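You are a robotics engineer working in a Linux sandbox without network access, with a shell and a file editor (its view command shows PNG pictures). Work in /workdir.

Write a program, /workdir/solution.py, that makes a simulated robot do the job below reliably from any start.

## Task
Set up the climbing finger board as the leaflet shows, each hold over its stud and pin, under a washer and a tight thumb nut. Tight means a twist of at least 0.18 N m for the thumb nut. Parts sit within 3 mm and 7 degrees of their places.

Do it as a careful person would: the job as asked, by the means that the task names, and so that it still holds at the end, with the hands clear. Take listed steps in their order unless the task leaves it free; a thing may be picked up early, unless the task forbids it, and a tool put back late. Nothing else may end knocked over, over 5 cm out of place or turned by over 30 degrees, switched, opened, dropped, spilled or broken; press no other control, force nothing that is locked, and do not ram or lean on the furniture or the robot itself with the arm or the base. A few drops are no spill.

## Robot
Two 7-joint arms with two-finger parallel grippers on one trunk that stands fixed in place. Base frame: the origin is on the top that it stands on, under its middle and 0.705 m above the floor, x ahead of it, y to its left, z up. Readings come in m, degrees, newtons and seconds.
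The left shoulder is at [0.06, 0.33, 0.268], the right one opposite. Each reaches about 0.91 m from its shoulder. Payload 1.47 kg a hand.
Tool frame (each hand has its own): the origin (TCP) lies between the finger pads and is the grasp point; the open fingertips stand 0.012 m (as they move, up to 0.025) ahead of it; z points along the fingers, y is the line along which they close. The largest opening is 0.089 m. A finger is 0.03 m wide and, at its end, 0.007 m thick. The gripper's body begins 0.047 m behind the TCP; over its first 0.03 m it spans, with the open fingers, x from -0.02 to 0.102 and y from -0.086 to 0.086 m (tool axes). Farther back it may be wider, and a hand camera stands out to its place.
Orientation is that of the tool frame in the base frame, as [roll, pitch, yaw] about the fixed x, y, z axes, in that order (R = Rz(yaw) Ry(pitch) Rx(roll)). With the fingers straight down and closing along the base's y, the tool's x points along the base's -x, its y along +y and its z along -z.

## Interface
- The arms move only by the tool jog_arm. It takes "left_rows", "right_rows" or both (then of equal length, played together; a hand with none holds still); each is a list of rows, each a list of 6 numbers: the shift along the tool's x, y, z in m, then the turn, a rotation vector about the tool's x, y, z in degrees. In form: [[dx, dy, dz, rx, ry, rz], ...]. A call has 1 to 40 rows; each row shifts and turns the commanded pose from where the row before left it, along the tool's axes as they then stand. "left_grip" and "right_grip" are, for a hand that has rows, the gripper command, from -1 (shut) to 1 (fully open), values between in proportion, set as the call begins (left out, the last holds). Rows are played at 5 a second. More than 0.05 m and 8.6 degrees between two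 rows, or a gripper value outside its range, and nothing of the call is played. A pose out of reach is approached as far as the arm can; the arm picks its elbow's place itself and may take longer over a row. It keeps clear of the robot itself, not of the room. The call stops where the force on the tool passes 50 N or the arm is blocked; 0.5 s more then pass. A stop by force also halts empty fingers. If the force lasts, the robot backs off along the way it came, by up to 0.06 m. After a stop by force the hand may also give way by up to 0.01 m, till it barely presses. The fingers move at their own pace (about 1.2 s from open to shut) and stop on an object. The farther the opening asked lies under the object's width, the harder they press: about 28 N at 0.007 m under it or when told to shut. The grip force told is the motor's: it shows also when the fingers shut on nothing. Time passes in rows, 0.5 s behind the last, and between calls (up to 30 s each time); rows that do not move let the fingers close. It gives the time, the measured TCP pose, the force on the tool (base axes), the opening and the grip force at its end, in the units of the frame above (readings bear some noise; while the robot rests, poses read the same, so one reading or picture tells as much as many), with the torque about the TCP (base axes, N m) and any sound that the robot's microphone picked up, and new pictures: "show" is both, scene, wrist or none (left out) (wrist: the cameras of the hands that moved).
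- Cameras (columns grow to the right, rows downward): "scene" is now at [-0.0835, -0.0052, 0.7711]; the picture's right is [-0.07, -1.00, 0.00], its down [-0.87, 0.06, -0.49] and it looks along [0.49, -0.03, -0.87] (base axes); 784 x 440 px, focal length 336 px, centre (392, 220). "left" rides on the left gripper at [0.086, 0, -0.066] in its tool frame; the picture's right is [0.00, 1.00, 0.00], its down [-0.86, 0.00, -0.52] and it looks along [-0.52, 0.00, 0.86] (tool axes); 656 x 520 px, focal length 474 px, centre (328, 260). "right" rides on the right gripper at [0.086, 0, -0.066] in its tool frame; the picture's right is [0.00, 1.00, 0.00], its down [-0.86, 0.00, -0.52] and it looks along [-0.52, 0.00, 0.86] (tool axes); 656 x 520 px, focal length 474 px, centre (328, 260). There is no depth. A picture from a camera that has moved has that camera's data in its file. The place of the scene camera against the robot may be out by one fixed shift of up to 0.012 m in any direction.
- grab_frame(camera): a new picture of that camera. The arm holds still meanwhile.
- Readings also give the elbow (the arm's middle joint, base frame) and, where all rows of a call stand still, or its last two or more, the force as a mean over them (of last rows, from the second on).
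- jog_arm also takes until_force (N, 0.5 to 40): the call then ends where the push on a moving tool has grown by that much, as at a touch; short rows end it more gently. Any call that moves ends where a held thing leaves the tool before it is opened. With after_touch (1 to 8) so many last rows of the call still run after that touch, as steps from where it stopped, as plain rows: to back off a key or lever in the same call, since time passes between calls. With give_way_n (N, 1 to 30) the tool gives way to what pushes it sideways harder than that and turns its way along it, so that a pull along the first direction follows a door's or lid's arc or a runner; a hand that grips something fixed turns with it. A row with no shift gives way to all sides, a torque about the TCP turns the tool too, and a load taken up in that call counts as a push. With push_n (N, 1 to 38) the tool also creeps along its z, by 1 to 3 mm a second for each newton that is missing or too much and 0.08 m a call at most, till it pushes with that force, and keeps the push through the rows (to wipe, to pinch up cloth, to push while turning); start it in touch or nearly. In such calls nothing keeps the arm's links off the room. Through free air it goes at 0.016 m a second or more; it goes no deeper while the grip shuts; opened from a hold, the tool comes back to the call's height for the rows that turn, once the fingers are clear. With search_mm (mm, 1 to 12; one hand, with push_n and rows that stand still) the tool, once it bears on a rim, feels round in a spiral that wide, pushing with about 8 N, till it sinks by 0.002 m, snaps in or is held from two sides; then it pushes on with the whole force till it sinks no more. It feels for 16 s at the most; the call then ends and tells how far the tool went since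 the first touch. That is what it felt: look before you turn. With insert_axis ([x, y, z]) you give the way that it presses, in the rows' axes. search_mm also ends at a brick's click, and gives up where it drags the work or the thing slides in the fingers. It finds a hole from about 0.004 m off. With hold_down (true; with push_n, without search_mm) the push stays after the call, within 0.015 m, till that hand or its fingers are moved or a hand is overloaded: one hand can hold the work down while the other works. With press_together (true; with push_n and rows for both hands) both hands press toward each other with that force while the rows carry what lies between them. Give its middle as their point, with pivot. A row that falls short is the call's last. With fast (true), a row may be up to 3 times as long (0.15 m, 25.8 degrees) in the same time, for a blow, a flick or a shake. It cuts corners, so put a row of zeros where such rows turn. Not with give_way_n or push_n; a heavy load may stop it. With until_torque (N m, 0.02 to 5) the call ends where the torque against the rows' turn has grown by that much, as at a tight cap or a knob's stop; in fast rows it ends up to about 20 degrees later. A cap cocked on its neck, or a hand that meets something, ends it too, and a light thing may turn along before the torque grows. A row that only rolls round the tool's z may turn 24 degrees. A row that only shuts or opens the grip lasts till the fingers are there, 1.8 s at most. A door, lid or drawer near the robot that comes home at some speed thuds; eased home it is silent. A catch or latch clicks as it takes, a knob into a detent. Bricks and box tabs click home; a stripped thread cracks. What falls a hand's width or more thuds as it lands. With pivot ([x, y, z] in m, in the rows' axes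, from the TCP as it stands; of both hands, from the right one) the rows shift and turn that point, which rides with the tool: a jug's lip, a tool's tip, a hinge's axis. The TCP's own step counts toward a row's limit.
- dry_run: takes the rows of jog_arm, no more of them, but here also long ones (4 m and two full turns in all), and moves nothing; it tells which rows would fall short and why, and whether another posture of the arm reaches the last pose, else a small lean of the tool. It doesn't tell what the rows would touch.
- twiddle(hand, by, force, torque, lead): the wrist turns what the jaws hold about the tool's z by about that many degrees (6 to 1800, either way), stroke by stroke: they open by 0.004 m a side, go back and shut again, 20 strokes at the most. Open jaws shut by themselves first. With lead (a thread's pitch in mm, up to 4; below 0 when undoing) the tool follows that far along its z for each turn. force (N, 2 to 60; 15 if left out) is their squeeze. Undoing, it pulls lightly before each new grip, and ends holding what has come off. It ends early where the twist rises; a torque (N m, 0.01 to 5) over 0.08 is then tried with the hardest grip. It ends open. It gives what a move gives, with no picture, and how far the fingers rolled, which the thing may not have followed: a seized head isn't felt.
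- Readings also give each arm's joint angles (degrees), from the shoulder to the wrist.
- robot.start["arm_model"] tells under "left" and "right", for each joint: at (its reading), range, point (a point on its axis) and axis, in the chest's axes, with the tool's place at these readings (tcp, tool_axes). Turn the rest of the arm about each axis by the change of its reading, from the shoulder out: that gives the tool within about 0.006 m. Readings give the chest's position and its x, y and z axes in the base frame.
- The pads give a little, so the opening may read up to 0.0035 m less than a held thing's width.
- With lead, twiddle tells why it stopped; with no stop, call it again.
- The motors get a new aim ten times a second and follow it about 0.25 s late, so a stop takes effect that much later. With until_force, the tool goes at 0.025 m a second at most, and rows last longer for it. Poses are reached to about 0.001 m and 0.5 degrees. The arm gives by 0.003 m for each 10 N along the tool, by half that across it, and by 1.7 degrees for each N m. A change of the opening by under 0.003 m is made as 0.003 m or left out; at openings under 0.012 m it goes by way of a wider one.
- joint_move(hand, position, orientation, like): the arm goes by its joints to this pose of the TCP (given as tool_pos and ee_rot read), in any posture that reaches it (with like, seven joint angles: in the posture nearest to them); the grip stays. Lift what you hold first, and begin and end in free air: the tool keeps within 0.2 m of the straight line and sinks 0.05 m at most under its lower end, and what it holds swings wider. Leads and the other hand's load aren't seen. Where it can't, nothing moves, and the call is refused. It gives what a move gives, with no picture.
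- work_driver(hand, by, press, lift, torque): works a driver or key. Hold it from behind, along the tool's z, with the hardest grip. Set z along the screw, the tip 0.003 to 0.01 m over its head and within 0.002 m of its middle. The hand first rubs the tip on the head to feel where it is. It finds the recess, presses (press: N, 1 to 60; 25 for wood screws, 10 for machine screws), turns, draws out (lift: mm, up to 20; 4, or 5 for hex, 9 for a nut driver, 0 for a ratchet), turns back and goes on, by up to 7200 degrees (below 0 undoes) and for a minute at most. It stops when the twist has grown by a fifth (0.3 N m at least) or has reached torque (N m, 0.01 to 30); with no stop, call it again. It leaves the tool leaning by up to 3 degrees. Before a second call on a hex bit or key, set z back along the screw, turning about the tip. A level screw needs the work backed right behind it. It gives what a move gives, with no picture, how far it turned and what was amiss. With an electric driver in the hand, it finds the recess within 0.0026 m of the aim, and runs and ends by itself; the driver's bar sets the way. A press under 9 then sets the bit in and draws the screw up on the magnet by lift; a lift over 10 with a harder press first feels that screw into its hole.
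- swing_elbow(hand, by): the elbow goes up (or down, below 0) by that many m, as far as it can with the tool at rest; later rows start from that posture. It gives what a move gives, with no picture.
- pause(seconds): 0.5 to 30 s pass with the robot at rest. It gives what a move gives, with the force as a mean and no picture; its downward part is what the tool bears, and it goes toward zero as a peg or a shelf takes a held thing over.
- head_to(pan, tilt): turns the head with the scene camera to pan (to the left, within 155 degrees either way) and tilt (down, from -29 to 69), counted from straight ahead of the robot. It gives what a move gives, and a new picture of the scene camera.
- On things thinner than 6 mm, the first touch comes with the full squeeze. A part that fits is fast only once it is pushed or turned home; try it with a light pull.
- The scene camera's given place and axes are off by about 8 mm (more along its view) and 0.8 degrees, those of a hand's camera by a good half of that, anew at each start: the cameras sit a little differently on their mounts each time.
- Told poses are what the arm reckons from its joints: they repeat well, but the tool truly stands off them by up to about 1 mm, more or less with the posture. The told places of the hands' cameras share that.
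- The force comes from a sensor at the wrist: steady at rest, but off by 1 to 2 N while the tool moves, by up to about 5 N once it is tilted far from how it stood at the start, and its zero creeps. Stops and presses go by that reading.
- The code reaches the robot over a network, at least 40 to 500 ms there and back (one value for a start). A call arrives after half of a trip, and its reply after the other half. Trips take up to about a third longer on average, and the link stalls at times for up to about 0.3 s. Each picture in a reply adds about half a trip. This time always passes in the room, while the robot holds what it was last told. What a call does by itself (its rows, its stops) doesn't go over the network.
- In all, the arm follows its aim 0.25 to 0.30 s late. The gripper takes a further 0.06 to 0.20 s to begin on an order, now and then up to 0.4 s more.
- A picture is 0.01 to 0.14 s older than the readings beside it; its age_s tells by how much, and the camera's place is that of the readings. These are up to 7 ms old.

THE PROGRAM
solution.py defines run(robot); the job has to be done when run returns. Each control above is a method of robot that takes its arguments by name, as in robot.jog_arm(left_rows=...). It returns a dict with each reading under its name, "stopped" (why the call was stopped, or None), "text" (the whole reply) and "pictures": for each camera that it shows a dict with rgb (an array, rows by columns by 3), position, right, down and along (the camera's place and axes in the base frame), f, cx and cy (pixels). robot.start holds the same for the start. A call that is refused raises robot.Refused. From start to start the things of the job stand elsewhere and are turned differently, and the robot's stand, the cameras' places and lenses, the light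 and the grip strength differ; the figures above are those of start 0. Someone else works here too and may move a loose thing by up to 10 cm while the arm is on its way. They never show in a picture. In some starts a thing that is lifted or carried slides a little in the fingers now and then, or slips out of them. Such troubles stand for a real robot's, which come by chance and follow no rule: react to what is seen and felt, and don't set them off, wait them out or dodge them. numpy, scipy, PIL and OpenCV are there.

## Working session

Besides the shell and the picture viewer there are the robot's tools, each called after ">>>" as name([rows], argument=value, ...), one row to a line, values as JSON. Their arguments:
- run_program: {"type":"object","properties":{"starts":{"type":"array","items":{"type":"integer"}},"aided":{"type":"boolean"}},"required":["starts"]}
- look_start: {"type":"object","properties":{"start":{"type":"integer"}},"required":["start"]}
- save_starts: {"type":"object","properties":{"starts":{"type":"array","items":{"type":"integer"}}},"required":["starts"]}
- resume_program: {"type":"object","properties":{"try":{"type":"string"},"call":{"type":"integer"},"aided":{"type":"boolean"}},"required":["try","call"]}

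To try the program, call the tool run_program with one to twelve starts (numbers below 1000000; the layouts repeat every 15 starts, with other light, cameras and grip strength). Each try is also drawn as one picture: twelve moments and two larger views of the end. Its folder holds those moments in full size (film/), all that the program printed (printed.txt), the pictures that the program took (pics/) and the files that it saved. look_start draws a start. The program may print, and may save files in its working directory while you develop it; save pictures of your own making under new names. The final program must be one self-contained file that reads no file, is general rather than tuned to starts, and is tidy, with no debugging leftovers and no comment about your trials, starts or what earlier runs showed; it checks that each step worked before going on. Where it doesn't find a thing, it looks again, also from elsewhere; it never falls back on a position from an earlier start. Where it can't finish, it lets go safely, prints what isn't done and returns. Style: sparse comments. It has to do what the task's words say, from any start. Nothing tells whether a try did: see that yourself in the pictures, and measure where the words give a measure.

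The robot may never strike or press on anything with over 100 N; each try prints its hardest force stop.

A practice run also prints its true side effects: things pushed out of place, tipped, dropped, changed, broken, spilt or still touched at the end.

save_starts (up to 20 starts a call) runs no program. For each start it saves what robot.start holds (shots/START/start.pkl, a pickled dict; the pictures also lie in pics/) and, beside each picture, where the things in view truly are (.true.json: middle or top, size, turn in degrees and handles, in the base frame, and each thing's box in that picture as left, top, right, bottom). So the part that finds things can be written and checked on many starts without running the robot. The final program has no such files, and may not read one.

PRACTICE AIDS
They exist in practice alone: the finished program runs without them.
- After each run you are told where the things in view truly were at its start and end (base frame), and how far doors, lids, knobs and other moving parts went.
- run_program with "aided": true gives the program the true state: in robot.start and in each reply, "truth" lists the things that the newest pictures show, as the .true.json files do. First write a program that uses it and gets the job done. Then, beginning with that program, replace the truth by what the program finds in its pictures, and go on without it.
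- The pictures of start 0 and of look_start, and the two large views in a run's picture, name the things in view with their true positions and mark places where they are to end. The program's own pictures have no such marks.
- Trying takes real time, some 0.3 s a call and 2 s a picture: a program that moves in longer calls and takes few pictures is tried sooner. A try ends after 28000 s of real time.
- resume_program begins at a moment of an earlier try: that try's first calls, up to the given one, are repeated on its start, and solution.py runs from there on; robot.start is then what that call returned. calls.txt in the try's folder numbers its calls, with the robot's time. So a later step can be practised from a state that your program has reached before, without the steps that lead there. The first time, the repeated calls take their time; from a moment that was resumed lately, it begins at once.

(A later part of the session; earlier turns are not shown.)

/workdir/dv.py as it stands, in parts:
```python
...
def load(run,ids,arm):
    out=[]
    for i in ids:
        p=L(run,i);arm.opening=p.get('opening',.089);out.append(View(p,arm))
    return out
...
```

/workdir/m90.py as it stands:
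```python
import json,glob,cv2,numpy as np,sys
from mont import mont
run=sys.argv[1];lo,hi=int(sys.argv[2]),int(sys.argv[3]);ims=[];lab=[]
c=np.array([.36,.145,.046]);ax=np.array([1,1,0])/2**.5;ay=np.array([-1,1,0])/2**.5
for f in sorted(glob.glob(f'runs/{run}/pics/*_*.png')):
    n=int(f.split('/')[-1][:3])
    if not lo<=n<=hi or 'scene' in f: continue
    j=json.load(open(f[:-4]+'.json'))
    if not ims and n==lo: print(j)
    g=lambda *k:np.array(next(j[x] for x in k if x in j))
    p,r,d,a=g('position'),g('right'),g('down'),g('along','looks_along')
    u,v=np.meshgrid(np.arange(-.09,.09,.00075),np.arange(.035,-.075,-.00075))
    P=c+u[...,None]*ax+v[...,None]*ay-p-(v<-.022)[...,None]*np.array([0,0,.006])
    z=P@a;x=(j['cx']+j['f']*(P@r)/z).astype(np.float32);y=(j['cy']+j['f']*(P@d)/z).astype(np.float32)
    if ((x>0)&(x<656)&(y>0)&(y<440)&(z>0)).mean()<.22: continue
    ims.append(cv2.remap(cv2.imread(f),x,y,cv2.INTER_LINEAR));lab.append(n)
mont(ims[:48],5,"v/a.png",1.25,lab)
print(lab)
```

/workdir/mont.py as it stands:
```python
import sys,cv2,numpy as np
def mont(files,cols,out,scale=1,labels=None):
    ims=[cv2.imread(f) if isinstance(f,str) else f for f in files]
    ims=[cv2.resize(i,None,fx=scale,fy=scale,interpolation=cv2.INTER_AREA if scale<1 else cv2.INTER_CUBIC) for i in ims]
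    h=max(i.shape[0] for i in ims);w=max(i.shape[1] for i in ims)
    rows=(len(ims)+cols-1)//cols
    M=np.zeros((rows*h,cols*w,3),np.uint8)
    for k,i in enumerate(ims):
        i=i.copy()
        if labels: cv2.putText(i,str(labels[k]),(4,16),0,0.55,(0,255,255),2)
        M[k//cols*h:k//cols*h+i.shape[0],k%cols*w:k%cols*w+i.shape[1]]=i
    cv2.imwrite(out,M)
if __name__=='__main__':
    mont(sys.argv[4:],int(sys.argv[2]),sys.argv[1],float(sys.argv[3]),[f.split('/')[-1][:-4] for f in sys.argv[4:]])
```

View /workdir/v/jam.png

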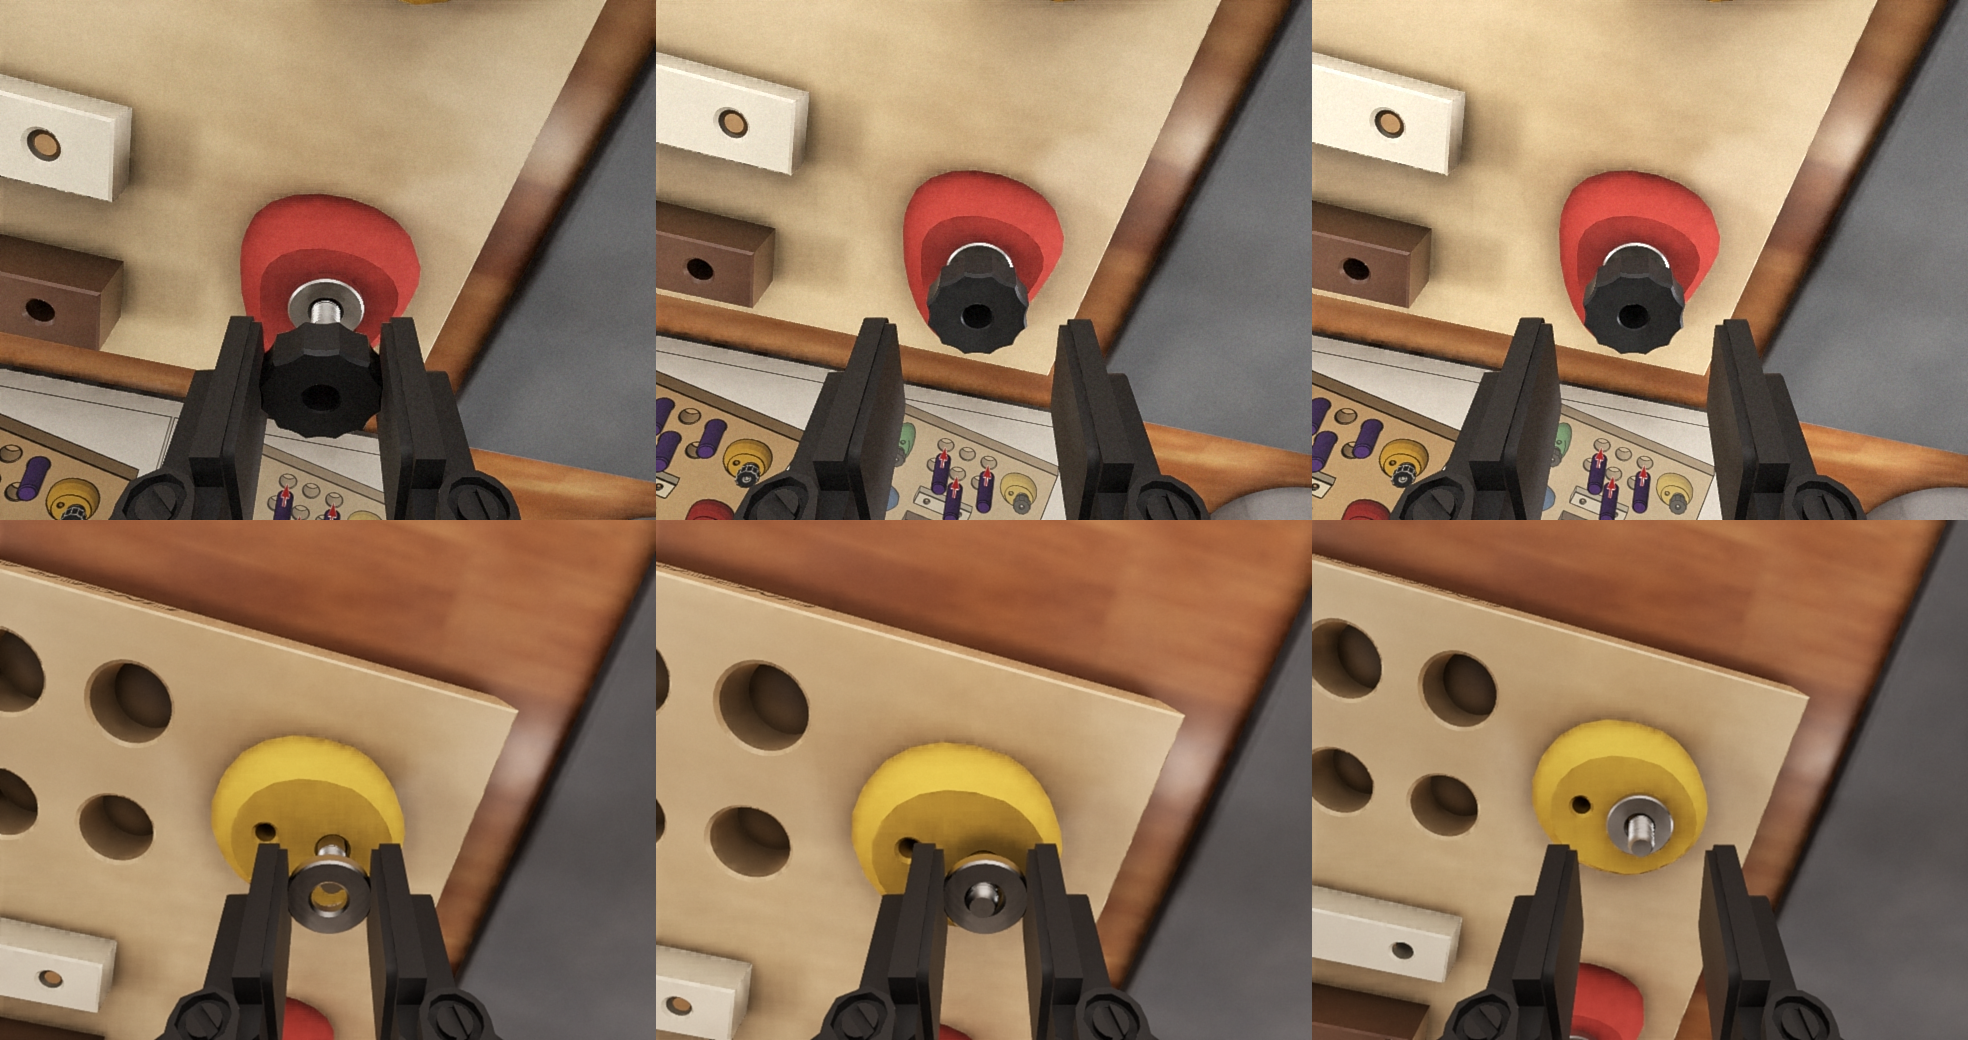

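```bash
cd /workdir; cat exp3.py | head -40; grep -n "def set_opening" -A22 final.py; grep -n "    def play" -A32 final.py; grep -n "    def jog" -A22 final.py;  grep -n "    def call" -A26 final.py; cat shots/0/*.true.json 2>/dev/null | head -c 700
```

```text
exec(open('/workdir/exp1.py').read().split('def run(')[0])
def setup(robot):
    job=resume(robot,'040_start115','state2.pkl');right,left=job.arms
    np.set_printoptions(precision=1,suppress=True,linewidth=200)
    def truth():
        t=robot.grab_frame(camera='right').get('truth')
        print('   ',[(x['name'][:4],x['centre'],x['yaw'],x['tilt']) for x in t if 'rung' in x['name'] or x['name']=='finger board'])
    def put(arm,poses,opening):
        T=min(poses,key=lambda T:arm.best_posture(arm.raised(T),[T])[1])
        arm.go(arm.raised(T),[T]);arm.set_opening(opening);arm.must_jog(T,step=.005,until_force=6);return T
    return job,right,left,job.room.board,truth,put
1174:    def set_opening(self, opening):
1175-        self.jog(opening=opening, rest=1)
1176-
1177-    def fence(self):
1178-        """Keeps the first joint out of the range in which the shoulder's housing would graze the leaflet."""
1179-        kin, angles = self.kin, np.arange(*self.kin.limits[0])
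1180-        balls = kin.balls(np.outer(angles, np.eye(7)[0]))[:, kin.link <= 1]
1181-        grazing = angles[(self.room.clearance(balls) - kin.radius[kin.link <= 1]).min(1) < 0.013]
1182-        kin.limits[0] = (grazing[grazing < self.q[0]].max(initial=kin.limits[0, 0]),
1183-                         grazing[grazing > self.q[0]].min(initial=kin.limits[0, 1]))
1184-
1185-    def gaps(self, Q, low=False):
1186-        """The least clearance of each posture. The arm stays above all parts, unless it is to work low."""
1187-        kin, room = self.kin, self.room
1188-        B, r, link = kin.balls(Q), kin.radius, kin.link
1189-        far, hand = link >= 3, link == 7
1190-        if low:
1191-            arm = far & ~hand
1192-            near = np.minimum(B[:, arm, 2], room.gap(B[:, arm], room.slabs + room.things(self.load), 0.09))
1193-            gap = np.minimum((near - r[arm]).min(1), (room.clearance(B[:, ~hand]) - r[~hand]).min(1))
1194-        else:
1195-            arm, lowest = far, (B[:, far, 2] - r[far]).min(1)
1196-            if self.load:
1156:    def play(self, poses, step=0.03, opening=None, rest=0, **options):
1157-        rows, last = [], self.tcp
1158-        for T in poses:
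1159-            rows += self.rows(last, T, step)
1160-            last = T
1161-        rows += [STILL] * rest
1162-        if opening is not None:
1163-            self.asked, options[f"{self.hand}_grip"] = opening, grip_for(opening)
1164-        for k in range(0, len(rows), 40):
1165-            self.call("jog_arm", **{f"{self.hand}_rows": rows[k:k + 40]}, **options)
1166-            if self.stopped:
1167-                break
1168-        return not self.stopped and distance(self.tcp, last) < 6 * MM and turn_between(self.tcp, last) < 3
1169-
1170-    def must_jog(self, *poses, **options):
1171-        if not self.jog(*poses, **options):
1172-            raise Trouble(f"the {self.hand} arm fell short: {self.stopped}")
1173-
1174-    def set_opening(self, opening):
1175-        self.jog(opening=opening, rest=1)
1176-
1177-    def fence(self):
1178-        """Keeps the first joint out of the range in which the shoulder's housing would graze the leaflet."""
1179-        kin, angles = self.kin, np.arange(*self.kin.limits[0])
1180-        balls = kin.balls(np.outer(angles, np.eye(7)[0]))[:, kin.link <= 1]
1181-        grazing = angles[(self.room.clearance(balls) - kin.radius[kin.link <= 1]).min(1) < 0.013]
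1182-        kin.limits[0] = (grazing[grazing < self.q[0]].max(initial=kin.limits[0, 0]),
1183-                         grazing[grazing > self.q[0]].min(initial=kin.limits[0, 1]))
1184-
1185-    def gaps(self, Q, low=False):
1186-        """The least clearance of each posture. The arm stays above all parts, unless it is to work low."""
1187-        kin, room = self.kin, self.room
1188-        B, r, link = kin.balls(Q), kin.radius, kin.link
1123:    def jog(self, *poses, **options):
1124-        """Straight moves through the poses. Returns whether they ran to their end."""
1125-        if poses and min(map(self.elbow_gap, [self.tcp, *poses])) < 0.04:
1126-            return all(self.creep(T, **options) for T in poses)
1127-        return self.play(poses, **options)
1128-
1129-    def creep(self, T, step=0.03, **options):
1130-        """Goes to T one row at a time, as the elbow may sink onto the leaflet in a call with more."""
1131-        turning = turn_between(self.tcp, T)
1132-        count = int(max(distance(self.tcp, T) / min(4 * step, 0.012), turning / 3)) + 1
1133-        for left in range(count, 0, -1):
1134-            way = np.r_[T[:3, 3] - self.tcp[:3, 3], rotvec(T[:3, :3] @ self.tcp[:3, :3].T) * (turning > 1)]
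1135-            goal = nudged(self.tcp, way / left)
1136-            if not self.clear_elbow(goal):
1137-                self.stopped = "its elbow would touch the leaflet"
1138-                return False
1139-            if not self.play([goal], **options):
1140-                return False
1141-        return True
1142-
1143-    def clear_elbow(self, goal):
1144-        """Raises the elbow if need be, and returns whether a row to the goal is then safe."""
1145-        for _ in range(8):
1092:    def call(self, control, **arguments):
1093-        try:
1094-            reply = getattr(self.robot, control)(**arguments)
1095-        except self.robot.Refused as refusal:
1096-            raise Refusal(f"{control} was refused: {refusal}")
1097-        self.read(reply)
1098-        if self.load and self.opening < self.asked + 1.5 * MM:
1099-            part, self.load = self.load, None
1100-            part.move(shifted(self.tcp @ self.grip, -UP * max((self.tcp @ self.grip)[2, 3] - BOARD_TOP, 0)))
1101-            part.doubted = True
1102-            raise Trouble(f"the {part.shape.name} slipped out of the fingers")
1103-        return reply
1104-
1105-    def look(self):
1106-        return View(self.robot.grab_frame(camera=self.hand)["pictures"][self.hand], self)
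1107-
1108-    def rows(self, start, end, step):
1109-        spin = rotvec(start[:3, :3].T @ end[:3, :3])
1110-        n = int(max(distance(start, end) / step, np.degrees(np.linalg.norm(spin)) / 8)) + 1
1111-        shift = (end[:3, 3] - start[:3, 3]) / n
1112-        axes = start[:3, :3] @ Rotation.from_rotvec(np.outer(np.arange(n) / n, spin)).as_matrix()
1113-        return [np.r_[R.T @ shift, np.degrees(spin) / n].tolist() for R in axes]
1114-
1115-    def elbow_gap(self, T):
1116-        """How far the upper arm and the elbow would at worst stay from the leaflet after one row to T."""
1117-        kin = self.kin
1118-        q = kin.follow(self.q[None], T)[:, -1]
```

```bash
cd /workdir; python m90.py 034_start90 0 900 2>&1 | tail -1 | cut -c1-400; cp v/a.png v/j90.png; python m90.py 037_start107 0 900 2>&1 | tail -1 | cut -c1-400; cp v/a.png v/j107.png; python - <<'E'
import cv2,numpy as np
a,b=cv2.imread('/workdir/v/j90.png'),cv2.imread('/workdir/v/j107.png');print(a.shape,b.shape)
E
```

```text
[0, 6, 8, 11, 13, 16, 18, 21, 24, 27, 39, 52, 54, 57, 59, 63, 66, 94, 97, 107, 124, 132, 134, 154, 162, 164, 177, 185, 188, 207, 214, 216, 230, 239, 263, 292, 304, 307, 309, 339, 352, 354, 395, 446, 453, 454, 458, 471, 473, 486, 493, 494, 499, 509, 511, 606, 608, 623, 629, 631, 666, 668, 690, 692, 694, 696, 698, 700, 702, 705, 717, 719, 721, 724, 726, 738, 740, 742, 744, 746, 758, 760, 762, 764, 7
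[0, 6, 8, 11, 13, 15, 18, 20, 24, 26, 33, 43, 47, 49, 52, 54, 58, 61, 89, 92, 100, 100, 101, 101, 101, 102, 102, 102, 123, 131, 133, 152, 158, 160, 175, 183, 185, 223, 232, 279, 307, 319, 323, 325, 359, 374, 376, 477, 484, 486, 491, 503, 505, 528, 540, 542, 546, 557, 559, 656, 671, 719, 726, 728, 782, 784, 787, 789, 791, 793, 795, 797, 809, 811, 813, 817, 819, 831, 833, 835, 837, 839, 851, 853, 85
(1840, 1500, 3) (1840, 1500, 3)
```

```bash
cd /workdir; grep -n "def grip_for" -A4 final.py; grep -n "release" final.py | head; cat > exp7.py <<'E'
import numpy as np
np.set_printoptions(precision=2, suppress=True, linewidth=200)
STILL=[0]*6
def show(tag, r):
    print(tag, 't', r['time_s'], 'F', r['left_wrist_force'], 'w', r['left_grip_width'], r['left_gripper_force'], r['left_tool_pos'])
def truth(robot, cam='left'):
    t = robot.grab_frame(camera=cam).get('truth') or []
    print('    ', [(x['name'][:6], x.get('centre'), x.get('yaw'), x.get('tilt')) for x in t if 'rung' in x['name'] or x['name']=='finger board' or 'yellow' in x['name']])
def run(robot):
    truth(robot); truth(robot,'scene')
    show('pause', robot.pause(seconds=4)); truth(robot)
    show('open', robot.jog_arm(left_rows=[STILL], left_grip=-0.3)); truth(robot)
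    show('rise', robot.jog_arm(left_rows=[[0,0,-0.005,0,0,0]]*6)); truth(robot); truth(robot,'scene')
    show('pause', robot.pause(seconds=4)); truth(robot)
E
cp exp7.py solution.py
```

```text
1067:def grip_for(opening):
1068-    return float(np.clip(2 * opening / FULL_OPENING - 1, -1, 1))
1069-
1070-
1071-class Arm:
1838:    release: float    # opening at the goal
1946:                more, goal, release = self.arrival(tool, pinch.width, goals_for(tool, pinch.width, start))
1950:                    best = Plan(self.arm, self.part, back @ tool, pinch.width, opening, goal @ inv(back), release,
2020:            cost, goal, release = self.arrival(tool, arm.opening, goals)
2022:                return Plan(arm, self.part, tool, arm.opening, release, goal, release, cost)
2264:        self.let_go(arm, plan.release)
2316:                return self.let_go(arm, plan.release)
```

View /workdir/v/j90.png

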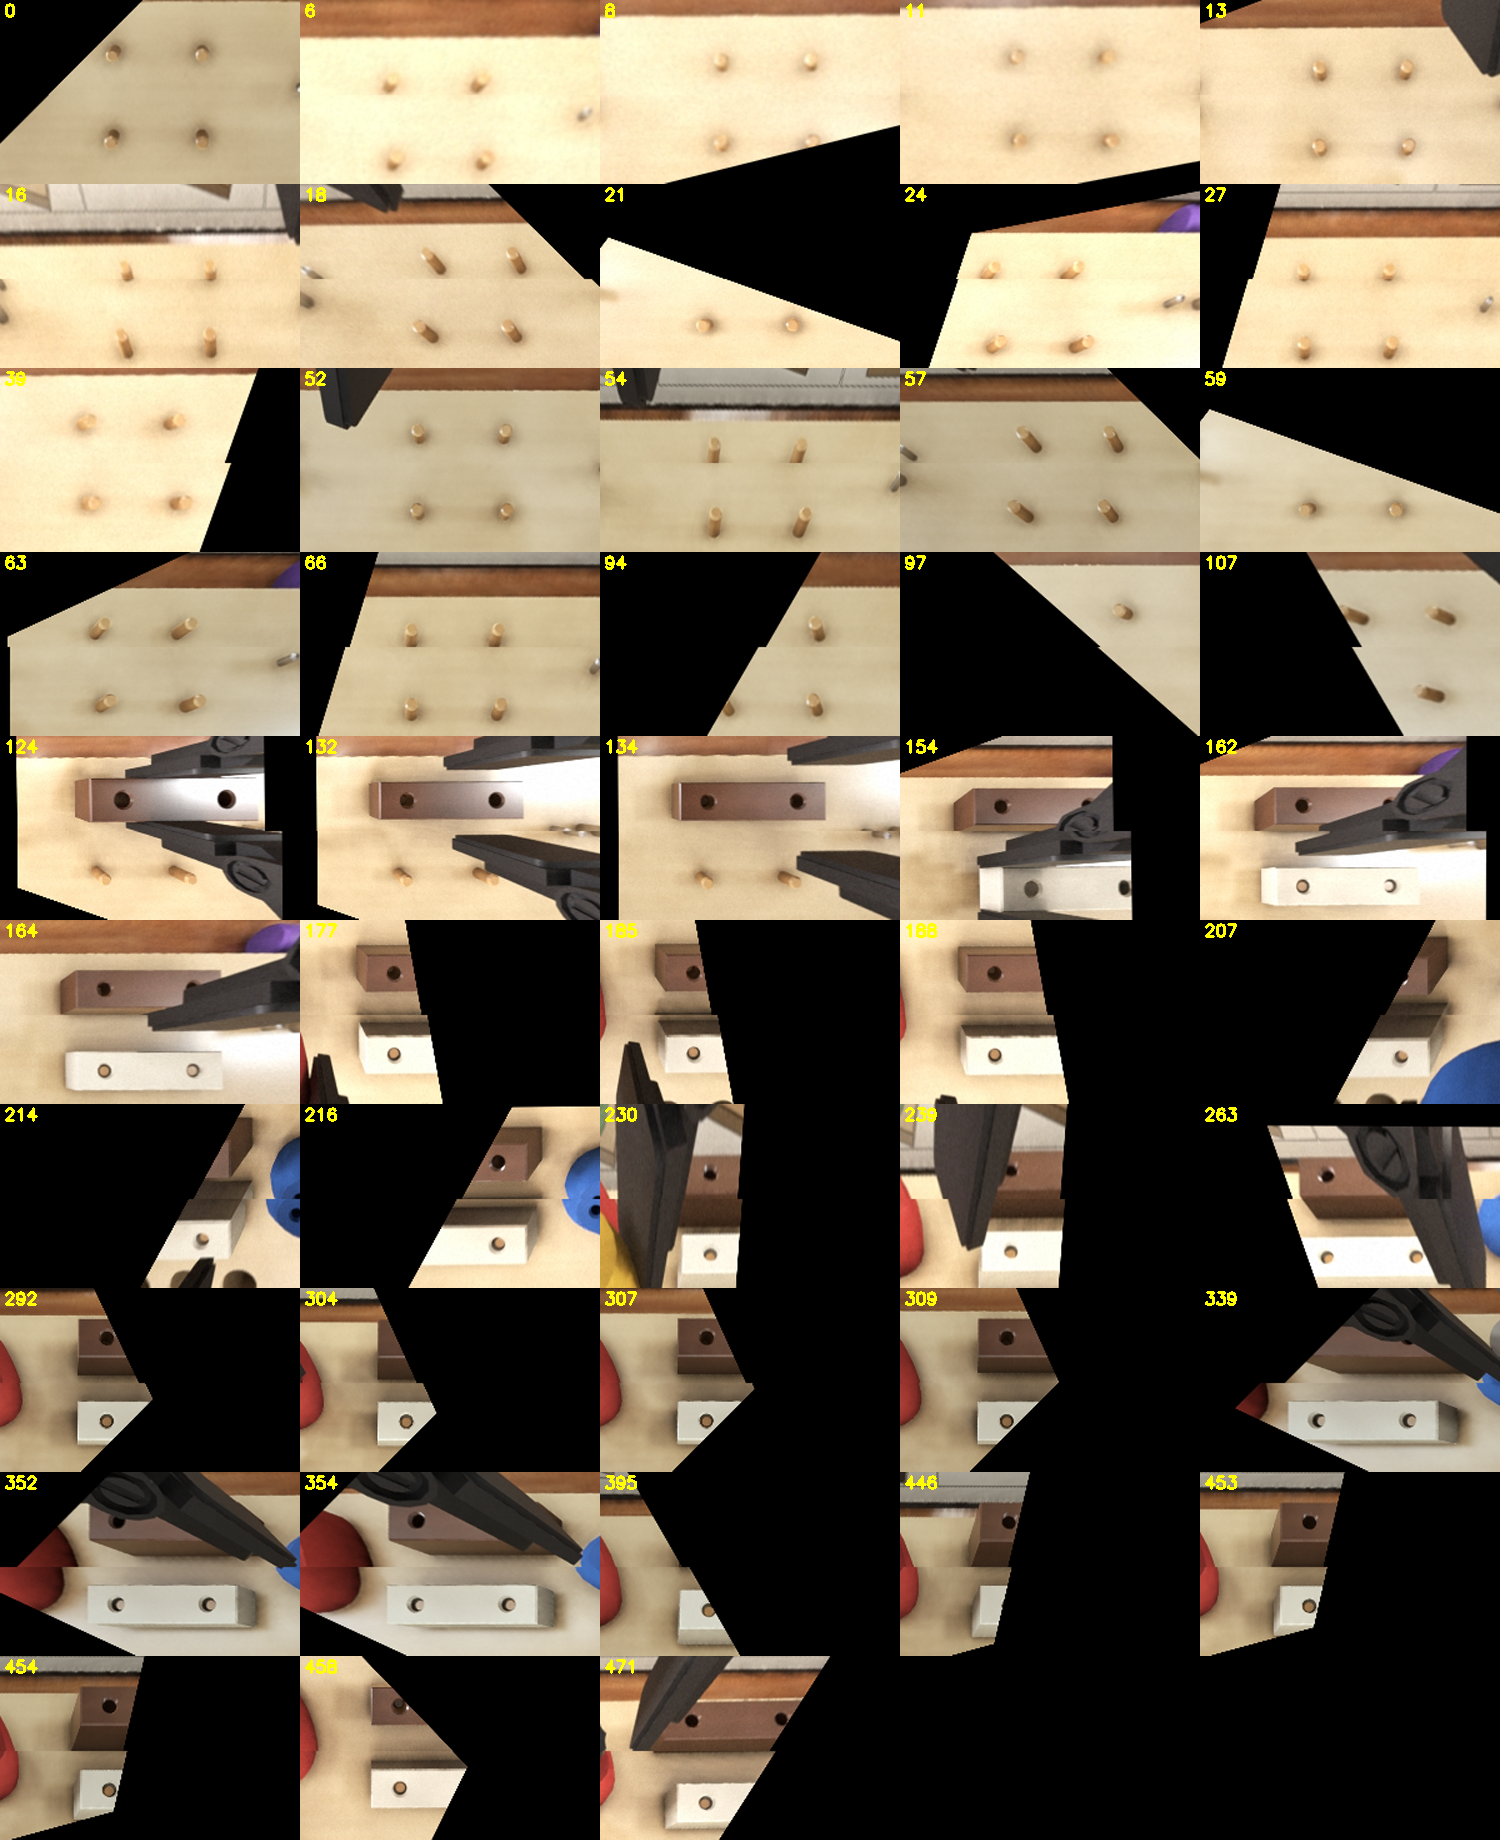

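>>> resume_program(try="045_start137", call=369, aided=true)

```text
start 137: the program ran to its end; ended at 547 s after 11 calls; force stops 0; side effects: none; picture: runs/046_start137/film.png
truly, at the start (base frame, m): red climbing hold middle [0.255, -0.083, 0.02], turned 33.0 degrees; thick washer middle [0.683, 0.148, 0.018], turned 45.0 degrees; blue climbing hold middle [0.232, -0.325, 0.02], turned 156.0 degrees; thick washer middle [0.724, 0.19, 0.018], turned 45.0 degrees; yellow climbing hold middle [0.166, -0.187, 0.02], turned 45.0 degrees; thick washer middle [0.765, 0.231, 0.018], turned 45.0 degrees; green climbing hold middle [0.389, -0.209, 0.02], turned -116.0 degrees; thick washer middle [0.806, 0.272, 0.018], turned 45.0 degrees; dark finger rung middle [0.175, -0.069, 0.019], turned 45.0 degrees; pale finger rung middle [0.072, -0.16, 0.016], turned 34.0 degrees; climbing peg middle [0.703, 0.383, 0.044], turned -1.0 degrees; climbing peg middle [0.527, 0.351, 0.044], turned 106.0 degrees; climbing peg middle [0.617, 0.303, 0.044], turned -17.0 degrees; thumb nut middle [0.829, 0.221, 0.013], turned -112.0 degrees; thumb nut middle [0.777, 0.161, 0.01], turned 95.0 degrees; thumb nut middle [0.552, 0.245, 0.017], turned -142.0 degrees
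truly, at the end (base frame, m): red climbing hold middle [0.295, 0.056, 0.037], turned 45.0 degrees; thick washer middle [0.301, 0.05, 0.05], turned 57.0 degrees; blue climbing hold middle [0.452, 0.207, 0.037], turned 135.0 degrees; thick washer middle [0.456, 0.211, 0.05], turned 31.0 degrees; yellow climbing hold middle [0.383, -0.022, 0.037], turned -45.0 degrees; thick washer middle [0.377, -0.027, 0.05], turned 34.0 degrees; green climbing hold middle [0.534, 0.134, 0.037], turned -135.0 degrees; dark finger rung middle [0.361, 0.149, 0.036], turned 45.0 degrees; pale finger rung middle [0.398, 0.112, 0.033], turned 45.0 degrees; climbing peg middle [0.527, 0.351, 0.044], turned 106.0 degrees; climbing peg middle [0.617, 0.303, 0.044], turned -17.0 degrees; thumb nut middle [0.552, 0.245, 0.017], turned -143.0 degrees; thumb nut middle [0.709, 0.279, 0.017], turned -17.0 degrees; finger board middle [0.416, 0.093, 0.033], turned 45.0 degrees; climbing hold board middle [0.211, -0.147, 0.005], turned 45.0 degrees; finger board leaflet middle [0.239, 0.27, 0.133], turned 45.0 degrees
     [('yellow', [0.383, -0.022, 0.037], -45.0, 0), ('dark f', [0.361, 0.149, 0.036], 45.0, 0), ('pale f', [0.398, 0.112, 0.033], 45.0, 0), ('finger', [0.416, 0.093, 0.033], 45.0, 0)]
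     [('yellow', [0.383, -0.022, 0.037], -45.0, 0), ('dark f', [0.361, 0.149, 0.036], 45.0, 0), ('pale f', [0.398, 0.112, 0.033], 45.0, 0), ('finger', [0.416, 0.093, 0.033], 45.0, 0)]
pause t 538.6 F [-1.2, 0.3, -0.4] w 0.0217 23.8 [0.373, -0.0252, 0.0756]
     [('yellow', [0.383, -0.022, 0.037], -45.0, 0), ('dark f', [0.361, 0.149, 0.036], 45.0, 0), ('pale f', [0.398, 0.112, 0.033], 45.0, 0), ('finger', [0.416, 0.093, 0.033], 45.0, 0)]
open t 539.7 F [-1.0, 0.3, -0.8] w 0.0307 0.0 [0.3719, -0.0252, 0.0754]
     [('yellow', [0.383, -0.022, 0.037], -45.0, 0), ('dark f', [0.361, 0.149, 0.036], 45.0, 0), ('pale f', [0.398, 0.112, 0.033], 45.0, 0), ('finger', [0.416, 0.093, 0.033], 45.0, 0)]
rise t 541.6 F [-0.7, 0.0, -1.0] w 0.0307 0.1 [0.3677, -0.022, 0.105]
     [('yellow', [0.383, -0.022, 0.037], -45.0, 0), ('dark f', [0.361, 0.149, 0.036], 45.0, 0), ('pale f', [0.398, 0.112, 0.033], 45.0, 0), ('finger', [0.416, 0.093, 0.033], 45.0, 0)]
     [('yellow', [0.383, -0.022, 0.037], -45.0, 0), ('dark f', [0.361, 0.149, 0.036], 45.0, 0), ('pale f', [0.398, 0.112, 0.033], 45.0, 0), ('finger', [0.416, 0.093, 0.033], 45.0, 0)]
pause t 546.4 F [-0.9, 0.3, -1.0] w 0.0307 0.2 [0.3677, -0.0222, 0.1049]
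     [('yellow', [0.383, -0.022, 0.037], -45.0, 0), ('dark f', [0.361, 0.149, 0.036], 45.0, 0), ('pale f', [0.398, 0.112, 0.033], 45.0, 0), ('finger', [0.416, 0.093, 0.033], 45.0, 0)]
```

```bash
cd /workdir; cp final.py solution.py; cat runs/041_start115/printed.txt | cut -c1-220 | tail -30; echo ----; cat runs/042_start115/printed.txt | cut -c1-220 | head -70; echo ----; cat runs/043_start115/printed.txt | cut -c1-220| head -60; echo; tail -n +9 exp3.py; cat exp4.py exp5.py | head -90; grep -n "RUNGS *=" -B14 -A4 final.py | head -70
```

```text
[('dark finger rung', [0.355, 0.143, 0.036], 45.0, 0), ('pale finger rung', [0.397, 0.112, 0.033], 45.0, 0), ('finger board', [0.416, 0.093, 0.033], 45.0, 0)]
----
closed 0.024 [-0.6 -0.6 -0.1]
    [('dark', [0.355, 0.143, 0.036], 45.0, 0), ('pale', [0.397, 0.112, 0.033], 45.0, 0), ('fing', [0.415, 0.093, 0.033], 45.0, 0)]
0 [-7.8 77.8 53.8] [ 0.3  1.  -0.2] [  9.2 -10.6   1. ] None
1 [-7.8 77.7 55.2] [ 0.6 -0.1 -2. ] [ 19.8 -19.8   7. ] None
2 [-8.  77.9 56.4] [-0.5 -0.2 -7.1] [ 19.1 -17.7   7. ] None
3 [-7.8 77.7 57.9] [ 0.8 -0.2 -7.3] [15.5 -8.5  6. ] None
4 [-7.8 77.8 58.9] [-0.4 -0.6 -5. ] [21.2 -2.9  7. ] None
5 [-7.8 77.6 60.1] [ 0.   0.9 -6.3] [ 19.1 -10.6   6. ] None
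    [('dark', [0.354, 0.142, 0.036], 45.0, 0), ('pale', [0.397, 0.111, 0.033], 45.0, 0), ('fing', [0.415, 0.093, 0.033], 45.0, 0)]
6 [-7.8 77.6 61.2] [-0.6 -0.5 -4.4] [ 21.9 -13.5   7. ] None
7 [-7.8 77.5 62.1] [-1.3 -1.3 -2.4] [19.1 -3.6  7. ] None
8 [-7.7 77.3 63. ] [-0.4 -0.6 -5.3] [19.1  0.7  9. ] None
9 [-7.8 77.1 63.7] [-1.  -1.  -3.2] [21.2 -9.9  9. ] None
10 [-7.8 77.1 64.7] [-0.6 -0.8 -5. ] [ 20.5 -12.1   8. ] None
11 [-7.8 77.1 65.8] [ 0.6 -0.3 -6.6] [ 17.7 -17.7   6. ] None
    [('dark', [0.354, 0.141, 0.036], 45.0, 0), ('pale', [0.397, 0.11, 0.033], 45.0, 0), ('fing', [0.415, 0.092, 0.033], 45.0, 0)]
12 [-8.  76.9 67. ] [ 0.8 -0.8 -6.7] [ 12.  -19.1   4. ] None
13 [-8.  77.1 67.5] [-2.5 -2.3 -3.3] [17. -0. 10.] None
14 [-8.  77.4 68.5] [ 0.6 -0.3 -8.1] [ 21.2 -11.3   3. ] None
15 [-7.3 77.8 71.9] [0.  0.1 0.3] [-1.4  0.  -0. ] stopped in row 3 (right hand): the held thing left the tool; the commanded pose is now the measured one
    [('dark', [0.354, 0.141, 0.036], 45.0, 0), ('pale', [0.397, 0.11, 0.033], 45.0, 0), ('fing', [0.415, 0.092, 0.033], 45.0, 0)]
----
left at [173.1  45.1  37.1]
    [('dark', [0.354, 0.142, 0.036], 45.0, 0), ('pale', [0.397, 0.111, 0.033], 45.0, 0), ('fing', [0.415, 0.093, 0.033], 45.0, 0)]
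0 [-67.2  77.3  54.6] [-1.5  0.2 -0.2] None
1 [-66.4  77.4  54.9] [-5.6  0.8  2.7] None
2 [-66.   77.1  54.2] [-7.9 -0.1  2.2] None
3 [-65.5  77.1  53. ] [-9.  -1.3  1.8] None
4 [-65.1  77.   52.7] [-8.8 -0.9  0.7] None
    [('dark', [0.356, 0.144, 0.036], 45.0, 0), ('pale', [0.399, 0.113, 0.033], 44.0, 0), ('fing', [0.417, 0.094, 0.033], 45.0, 0)]
5 [-64.4  76.7  52.5] [-11.6  -1.8   1.9] None
6 [-63.   77.1  51.9] [-13.2  -1.8   1.6] None
7 [-62.2  76.8  51.7] [-14.1  -2.    1.3] None
8 [-61.4  76.9  51.4] [-14.1  -2.6   1.1] None
9 [-60.6  77.   50.8] [-15.8  -2.2   1.8] None
    [('dark', [0.358, 0.149, 0.036], 44.0, 0), ('pale', [0.4, 0.117, 0.033], 45.0, 0), ('fing', [0.418, 0.099, 0.033], 44.0, 0)]
10 [-59.4  77.3  50.6] [-16.8  -1.3   1.9] None
11 [-58.5  77.8  50.5] [-15.6  -0.5  -0.4] None
12 [-57.7  77.7  50.5] [-17.   -0.2   0.4] None
13 [-56.6  77.8  50.7] [-22.1  -1.5   5.1] None
14 [-55.8  78.3  50.6] [-27.4  -0.3  17.2] None
    [('dark', [0.358, 0.156, 0.036], 43.0, 0), ('pale', [0.399, 0.123, 0.033], 43.0, 0), ('fing', [0.417, 0.104, 0.033], 43.0, 0)]
15 [-54.9  78.3  50.4] [-24.3  -1.5   5.7] None
16 [-54.1  78.9  50.4] [-24.5  -1.7   6.5] None
17 [-53.2  79.1  50.6] [-27.2  -1.9   8.6] None
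18 [-52.7  79.2  50.6] [-29.1  -0.8   8. ] None
19 [-51.7  79.5  50.6] [-26.7  -0.3   1.3] None
    [('dark', [0.358, 0.162, 0.036], 41.0, 0), ('pale', [0.399, 0.128, 0.033], 42.0, 0), ('fing', [0.416, 0.109, 0.033], 41.0, 0)]
20 [-50.9  79.7  50.6] [-29.2  -1.6   7.6] None
21 [-50.3  79.7  50.6] [-31.   -1.5   6.2] None
22 [-49.6  79.7  50.2] [-35.3  -1.9  11.3] None
23 [-48.4  80.5  50.4] [-36.8  -1.5  11.7] None
24 [-48.3  80.4  50.7] [-3.7 -0.9  1.3] stopped in row 3 (right hand): the force on the tool passed its limit at 50 N (the readings are from after the stop); the commanded pose is now the measured one
    [('dark', [0.359, 0.166, 0.036], 41.0, 0), ('pale', [0.399, 0.132, 0.033], 41.0, 0), ('fing', [0.416, 0.112, 0.033], 41.0, 0)]
    [('dark', [0.359, 0.166, 0.036], 41.0, 0), ('pale', [0.399, 0.132, 0.033], 41.0, 0), ('fing', [0.416, 0.112, 0.033], 41.0, 0)]
    [('dark', [0.358, 0.165, 0.036], 41.0, 0), ('pale', [0.399, 0.132, 0.033], 41.0, 0), ('fing', [0.416, 0.112, 0.033], 41.0, 0)]

        T=min(poses,key=lambda T:arm.best_posture(arm.raised(T),[T])[1])
        arm.go(arm.raised(T),[T]);arm.set_opening(opening);arm.must_jog(T,step=.005,until_force=6);return T
    return job,right,left,job.room.board,truth,put
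exec(open('/workdir/exp3.py').read())
def run(robot):
    job,right,left,B,truth,put=setup(robot)
    T=put(right,[B@flat_pose(-.008,.078,.026)@Pinch(np.array([0,0,.010]),hand_down(y),.024,(7,)).tool(0,0,7) for y in (0,180)],.038)
    right.play([],rest=3);f0=right.force;t0=right.torque
    right.set_opening(.014);right.play([],rest=3);print('closed',right.opening,(right.force-f0)@B[:3,:3]);truth()
    for k in range(24):
        right.call('jog_arm',right_rows=right.rows(right.tcp,shifted(right.tcp,UP*.001),.01)+[STILL]*2)
        F=(right.force-f0)@B[:3,:3]
        print(k,apply(inv(B),right.tcp[:3,3])*1e3,F,(right.torque-t0)@B[:3,:3]*100,right.stopped)
        if k%6==5: truth()
        if np.abs(F).max()>25 or right.stopped: break
    truth()
exec(open('/workdir/exp3.py').read())
def run(robot):
    job,right,left,B,truth,put=setup(robot)
    right.park()
    put(left,[B@pose(hand_down(y),(0.1765,0.045,0.038)) for y in (90,-90)],0)
    left.play([shifted(left.tcp,-B[:3,0]*.008)],step=.001,until_force=2);print('left at',apply(inv(B),left.tcp[:3,3])*1e3)
    put(right,[B@pose(hand_down(y),(-0.068,0.078,0.030+tip_reach(0))) for y in (90,-90)],0)
    right.play([],rest=3);f0=right.force;truth()
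    for k in range(34):
        right.call('jog_arm',right_rows=right.rows(right.tcp,shifted(right.tcp,B[:3,0]*.0015),.01)+[STILL]*2)
        F=(right.force-f0)@B[:3,:3]
        print(k,apply(inv(B),right.tcp[:3,3])*1e3,F,right.stopped)
        if k%5==4: truth()
        if abs(F[0])>40 or right.stopped: break
    truth()
    right.play([shifted(right.tcp,-B[:3,0]*.012)],rest=2);right.play([shifted(right.tcp,UP*.06)]);truth()
367-    [post([(18, 9), (18, 17)], x, 82, None, [(x, 82, 13, 0)]) for x in (-75, 0, 75)]
368-    + [post([(radius, 9), (radius, top)], x, y, None)
369-       for x, y, z in PEDESTALS for radius, top in ((7.5, z), (3.5, z + 8))]))
370-LEAFLET = Shape("leaflet", "white",
371-                [np.array([(x, y, z) for x in (-210, 210) for y, z in ((0, 5.5), (151, 265))]) * MM])
372-
373-HOLD_FORMS = {
374-    "red": (0.72, (30.68, 4.9, 2.93, 3.4, 0.91, 0.42, 0.51)),
375-    "blue": (0.7, (30.02, 4.3, 7.19, 1.92, 1.5, 0.57, 0.38)),
376-    "yellow": (0.78, (29.15, 7.66, 2.65, 0.44, 0.3, -0.16, -0.12)),
377-    "green": (0.71, (29.19, 1.77, 8.95, 1.88, 2.21, 1.2, 0.76)),
378-}
379-HOLDS = {colour: Shape(f"{colour} hold", colour, [pebble(*form)], [(0, 0, 4.5, 1), (PIN_OFFSET, 0, 3, 1)])
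380-         for colour, form in HOLD_FORMS.items()}
381:RUNGS = {colour: Shape(f"{colour} rung", colour, [block((-46, 46), (-12, 12), (0, height))],
382-                       [(-DOWEL_OFFSET, 0, 4.5, 1), (DOWEL_OFFSET, 0, 4.5, 1)], reversible=True)
383-         for colour, height in (("dark", 20), ("pale", 14))}
384-WASHER = Shape("washer", "any", [lathe([(10.45, 0), (10.87, 0.4), (10.87, 3.6), (10.45, 4)])], [(0, 0, 5.15, 0)],
385-               round=True, reversible=True, shiny=True)
```

```bash
cd /workdir; ls runs | awk -F_start '{a[$1]=a[$1]" "$2} END{for(k in a) print k":"a[k]}' | sort | tail -32; for d in src_bak8 src_bak9 src_bak10 src_bak11 src_bak12 src_bak13 src_bak14; do echo $d $(stat -c %y $d | cut -c6-16) feel_way=$(grep -c "def feel_way" $d/j_job.py); done; for r in $(ls runs | cut -c1-3 | sort -u | tail -32); do d=$(ls -d runs/${r}_* | head -1); echo -n "$r $(stat -c %y $d/printed.txt | cut -c9-16); "; done; echo; grep -n "DOWEL" final.py | head; grep -n "def read_steps" -A40 final.py | head -60; grep -n "self.steps" final.py
```

```text
015: 1
016: 15 16 17 18 19 20 21 22 23 24
017: 20
018: 25 26 27 28 29 30 32 34 35 37
019: 0
020: 26
021: 26
022: 40 45 47 49 50 52
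023: 47
024: 31 33 36 38 41 62 64 65
025: 65
026: 39 46 77 79 80 95
027: 42 43 44 48 51 53 54 55 56 60 61 67
028: 57 58 59 63 66 68 69 70 71 75 76 82
029: 66 72 73 74 78 81 83 84 85 86 87 88
030: 66
031: 15 17 19 22 24 26
032: 17 19 22 23
033: 17 19 22 23
034: 100 101 89 90 91 92 93 94 96 97 98 99
035: 90 96
036: 90
037: 102 103 104 105 106 107 108 109 110 111 112 113
038: 102
039: 102
040: 114 115 116 117 118 119 120 121 122 123 124 125
041: 115
042: 115
043: 115
044: 115
045: 126 127 128 129 130 131 132 133 134 135 136 137
046: 137
src_bak8 12-29 09:12 feel_way=1
src_bak9 12-29 11:00 feel_way=1
src_bak10 12-29 15:52 feel_way=1
src_bak11 12-29 18:14 feel_way=1
src_bak12 12-29 21:53 feel_way=1
src_bak13 12-29 23:24 feel_way=1
src_bak14 12-30 01:16 feel_way=1
015 28 18:56; 016 28 20:15; 017 28 22:24; 018 28 22:37; 019 28 23:47; 020 28 23:57; 021 29 00:08; 022 29 02:03; 023 29 03:55; 024 29 04:18; 025 29 05:48; 026 29 06:45; 027 29 07:37; 028 29 09:13; 029 29 13:15; 030 29 14:31; 031 29 14:36; 032 29 16:41; 033 29 16:45; 034 29 18:22; 035 29 20:07; 036 29 21:50; 037 29 21:55; 038 29 23:14; 039 29 23:19; 040 29 23:27; 041 30 01:04; 042 30 01:09; 043 30 01:14; 044 30 01:21; 045 30 01:27; 046 30 03:44; 
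353:BOARD_TOP, DOWEL_TOP, STUD_TOP = 26 * MM, 38 * MM, 66 * MM
356:DOWEL_ROWS = (78, 26)
357:PIN_OFFSET, DOWEL_OFFSET = 21, 28
362:              + [post([(4, 26), (4, 37), (3, 38)], x, y) for y in DOWEL_ROWS for x in (-DOWEL_OFFSET, DOWEL_OFFSET)])
382:                       [(-DOWEL_OFFSET, 0, 4.5, 1), (DOWEL_OFFSET, 0, 4.5, 1)], reversible=True)
1512:    light = [sampled(view.smooth.mean(2), [(x, y, 0) for x in (-12, 0, 12)])[k] for y in DOWEL_ROWS]
1515:    return ([(shape, on_board(0, DOWEL_ROWS[i], BOARD_TOP)) for shape, i in zip(RUNGS.values(), np.argsort(light))]
2062:    return BOARD_TOP if shape is PEG else DOWEL_TOP if shape in RUNGS.values() else STUD_TOP
1529:        self.steps = None
1585:            self.steps = view and read_plan(view, fit(LEAFLET, leaflet, [view], (3, 3, 1, 0.3, 0.3, 0.5)).pose)
1586:            if self.steps:
1610:        return self.steps
2461:        shape, target = self.steps[k]
2477:        for k in range(len(self.steps)):
2493:        if not self.steps:
2495:        left = [shape.name for k, (shape, _) in enumerate(self.steps) if k not in self.done]
```

```bash
cd /workdir; cat > m90b.py <<'E'
import json,glob,cv2,numpy as np,sys
from mont import mont
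def strip(run,lo,hi):
    ims=[];lab=[]
    c=np.array([.36,.145,.046]);ax=np.array([1,1,0])/2**.5;ay=np.array([-1,1,0])/2**.5
    for f in sorted(glob.glob(f'runs/{run}/pics/*_*.png')):
        n=int(f.split('/')[-1][:3])
        if not lo<=n<=hi or 'scene' in f: continue
        j=json.load(open(f[:-4]+'.json'))
        g=lambda *k:np.array(next(j[x] for x in k if x in j))
        p,r,d,a=g('position'),g('right'),g('down'),g('along','looks_along')
        u,v=np.meshgrid(np.arange(-.07,.07,.00075),np.arange(.025,-.07,-.00075))
        P=c+u[...,None]*ax+v[...,None]*ay-p-(v<-.022)[...,None]*np.array([0,0,.006])
        z=P@a;x=(j['cx']+j['f']*(P@r)/z).astype(np.float32);y=(j['cy']+j['f']*(P@d)/z).astype(np.float32)
        if ((x>0)&(x<656)&(y>0)&(y<520)&(z>0)).mean()<.15: continue
        ims.append(cv2.remap(cv2.imread(f),x,y,cv2.INTER_LINEAR));lab.append(n)
    return ims,lab
a,b=strip('034_start90',453,696);c,d=strip('037_start107',152,790)
mont(a+c,8,"v/a.png",1.1,b+d);print(b,d)
E
python m90b.py
```

```text
[453, 454, 458, 471, 473, 486, 493, 494, 499, 509, 511, 551, 596, 606, 608, 623, 629, 631, 666, 668, 690, 692, 694, 696] [152, 158, 160, 175, 183, 185, 208, 223, 230, 232, 269, 277, 279, 307, 319, 323, 325, 359, 371, 374, 376, 425, 466, 477, 484, 486, 491, 503, 505, 528, 540, 542, 546, 557, 559, 620, 622, 656, 666, 669, 671, 704, 706, 719, 726, 728, 782, 784, 787, 789]
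```

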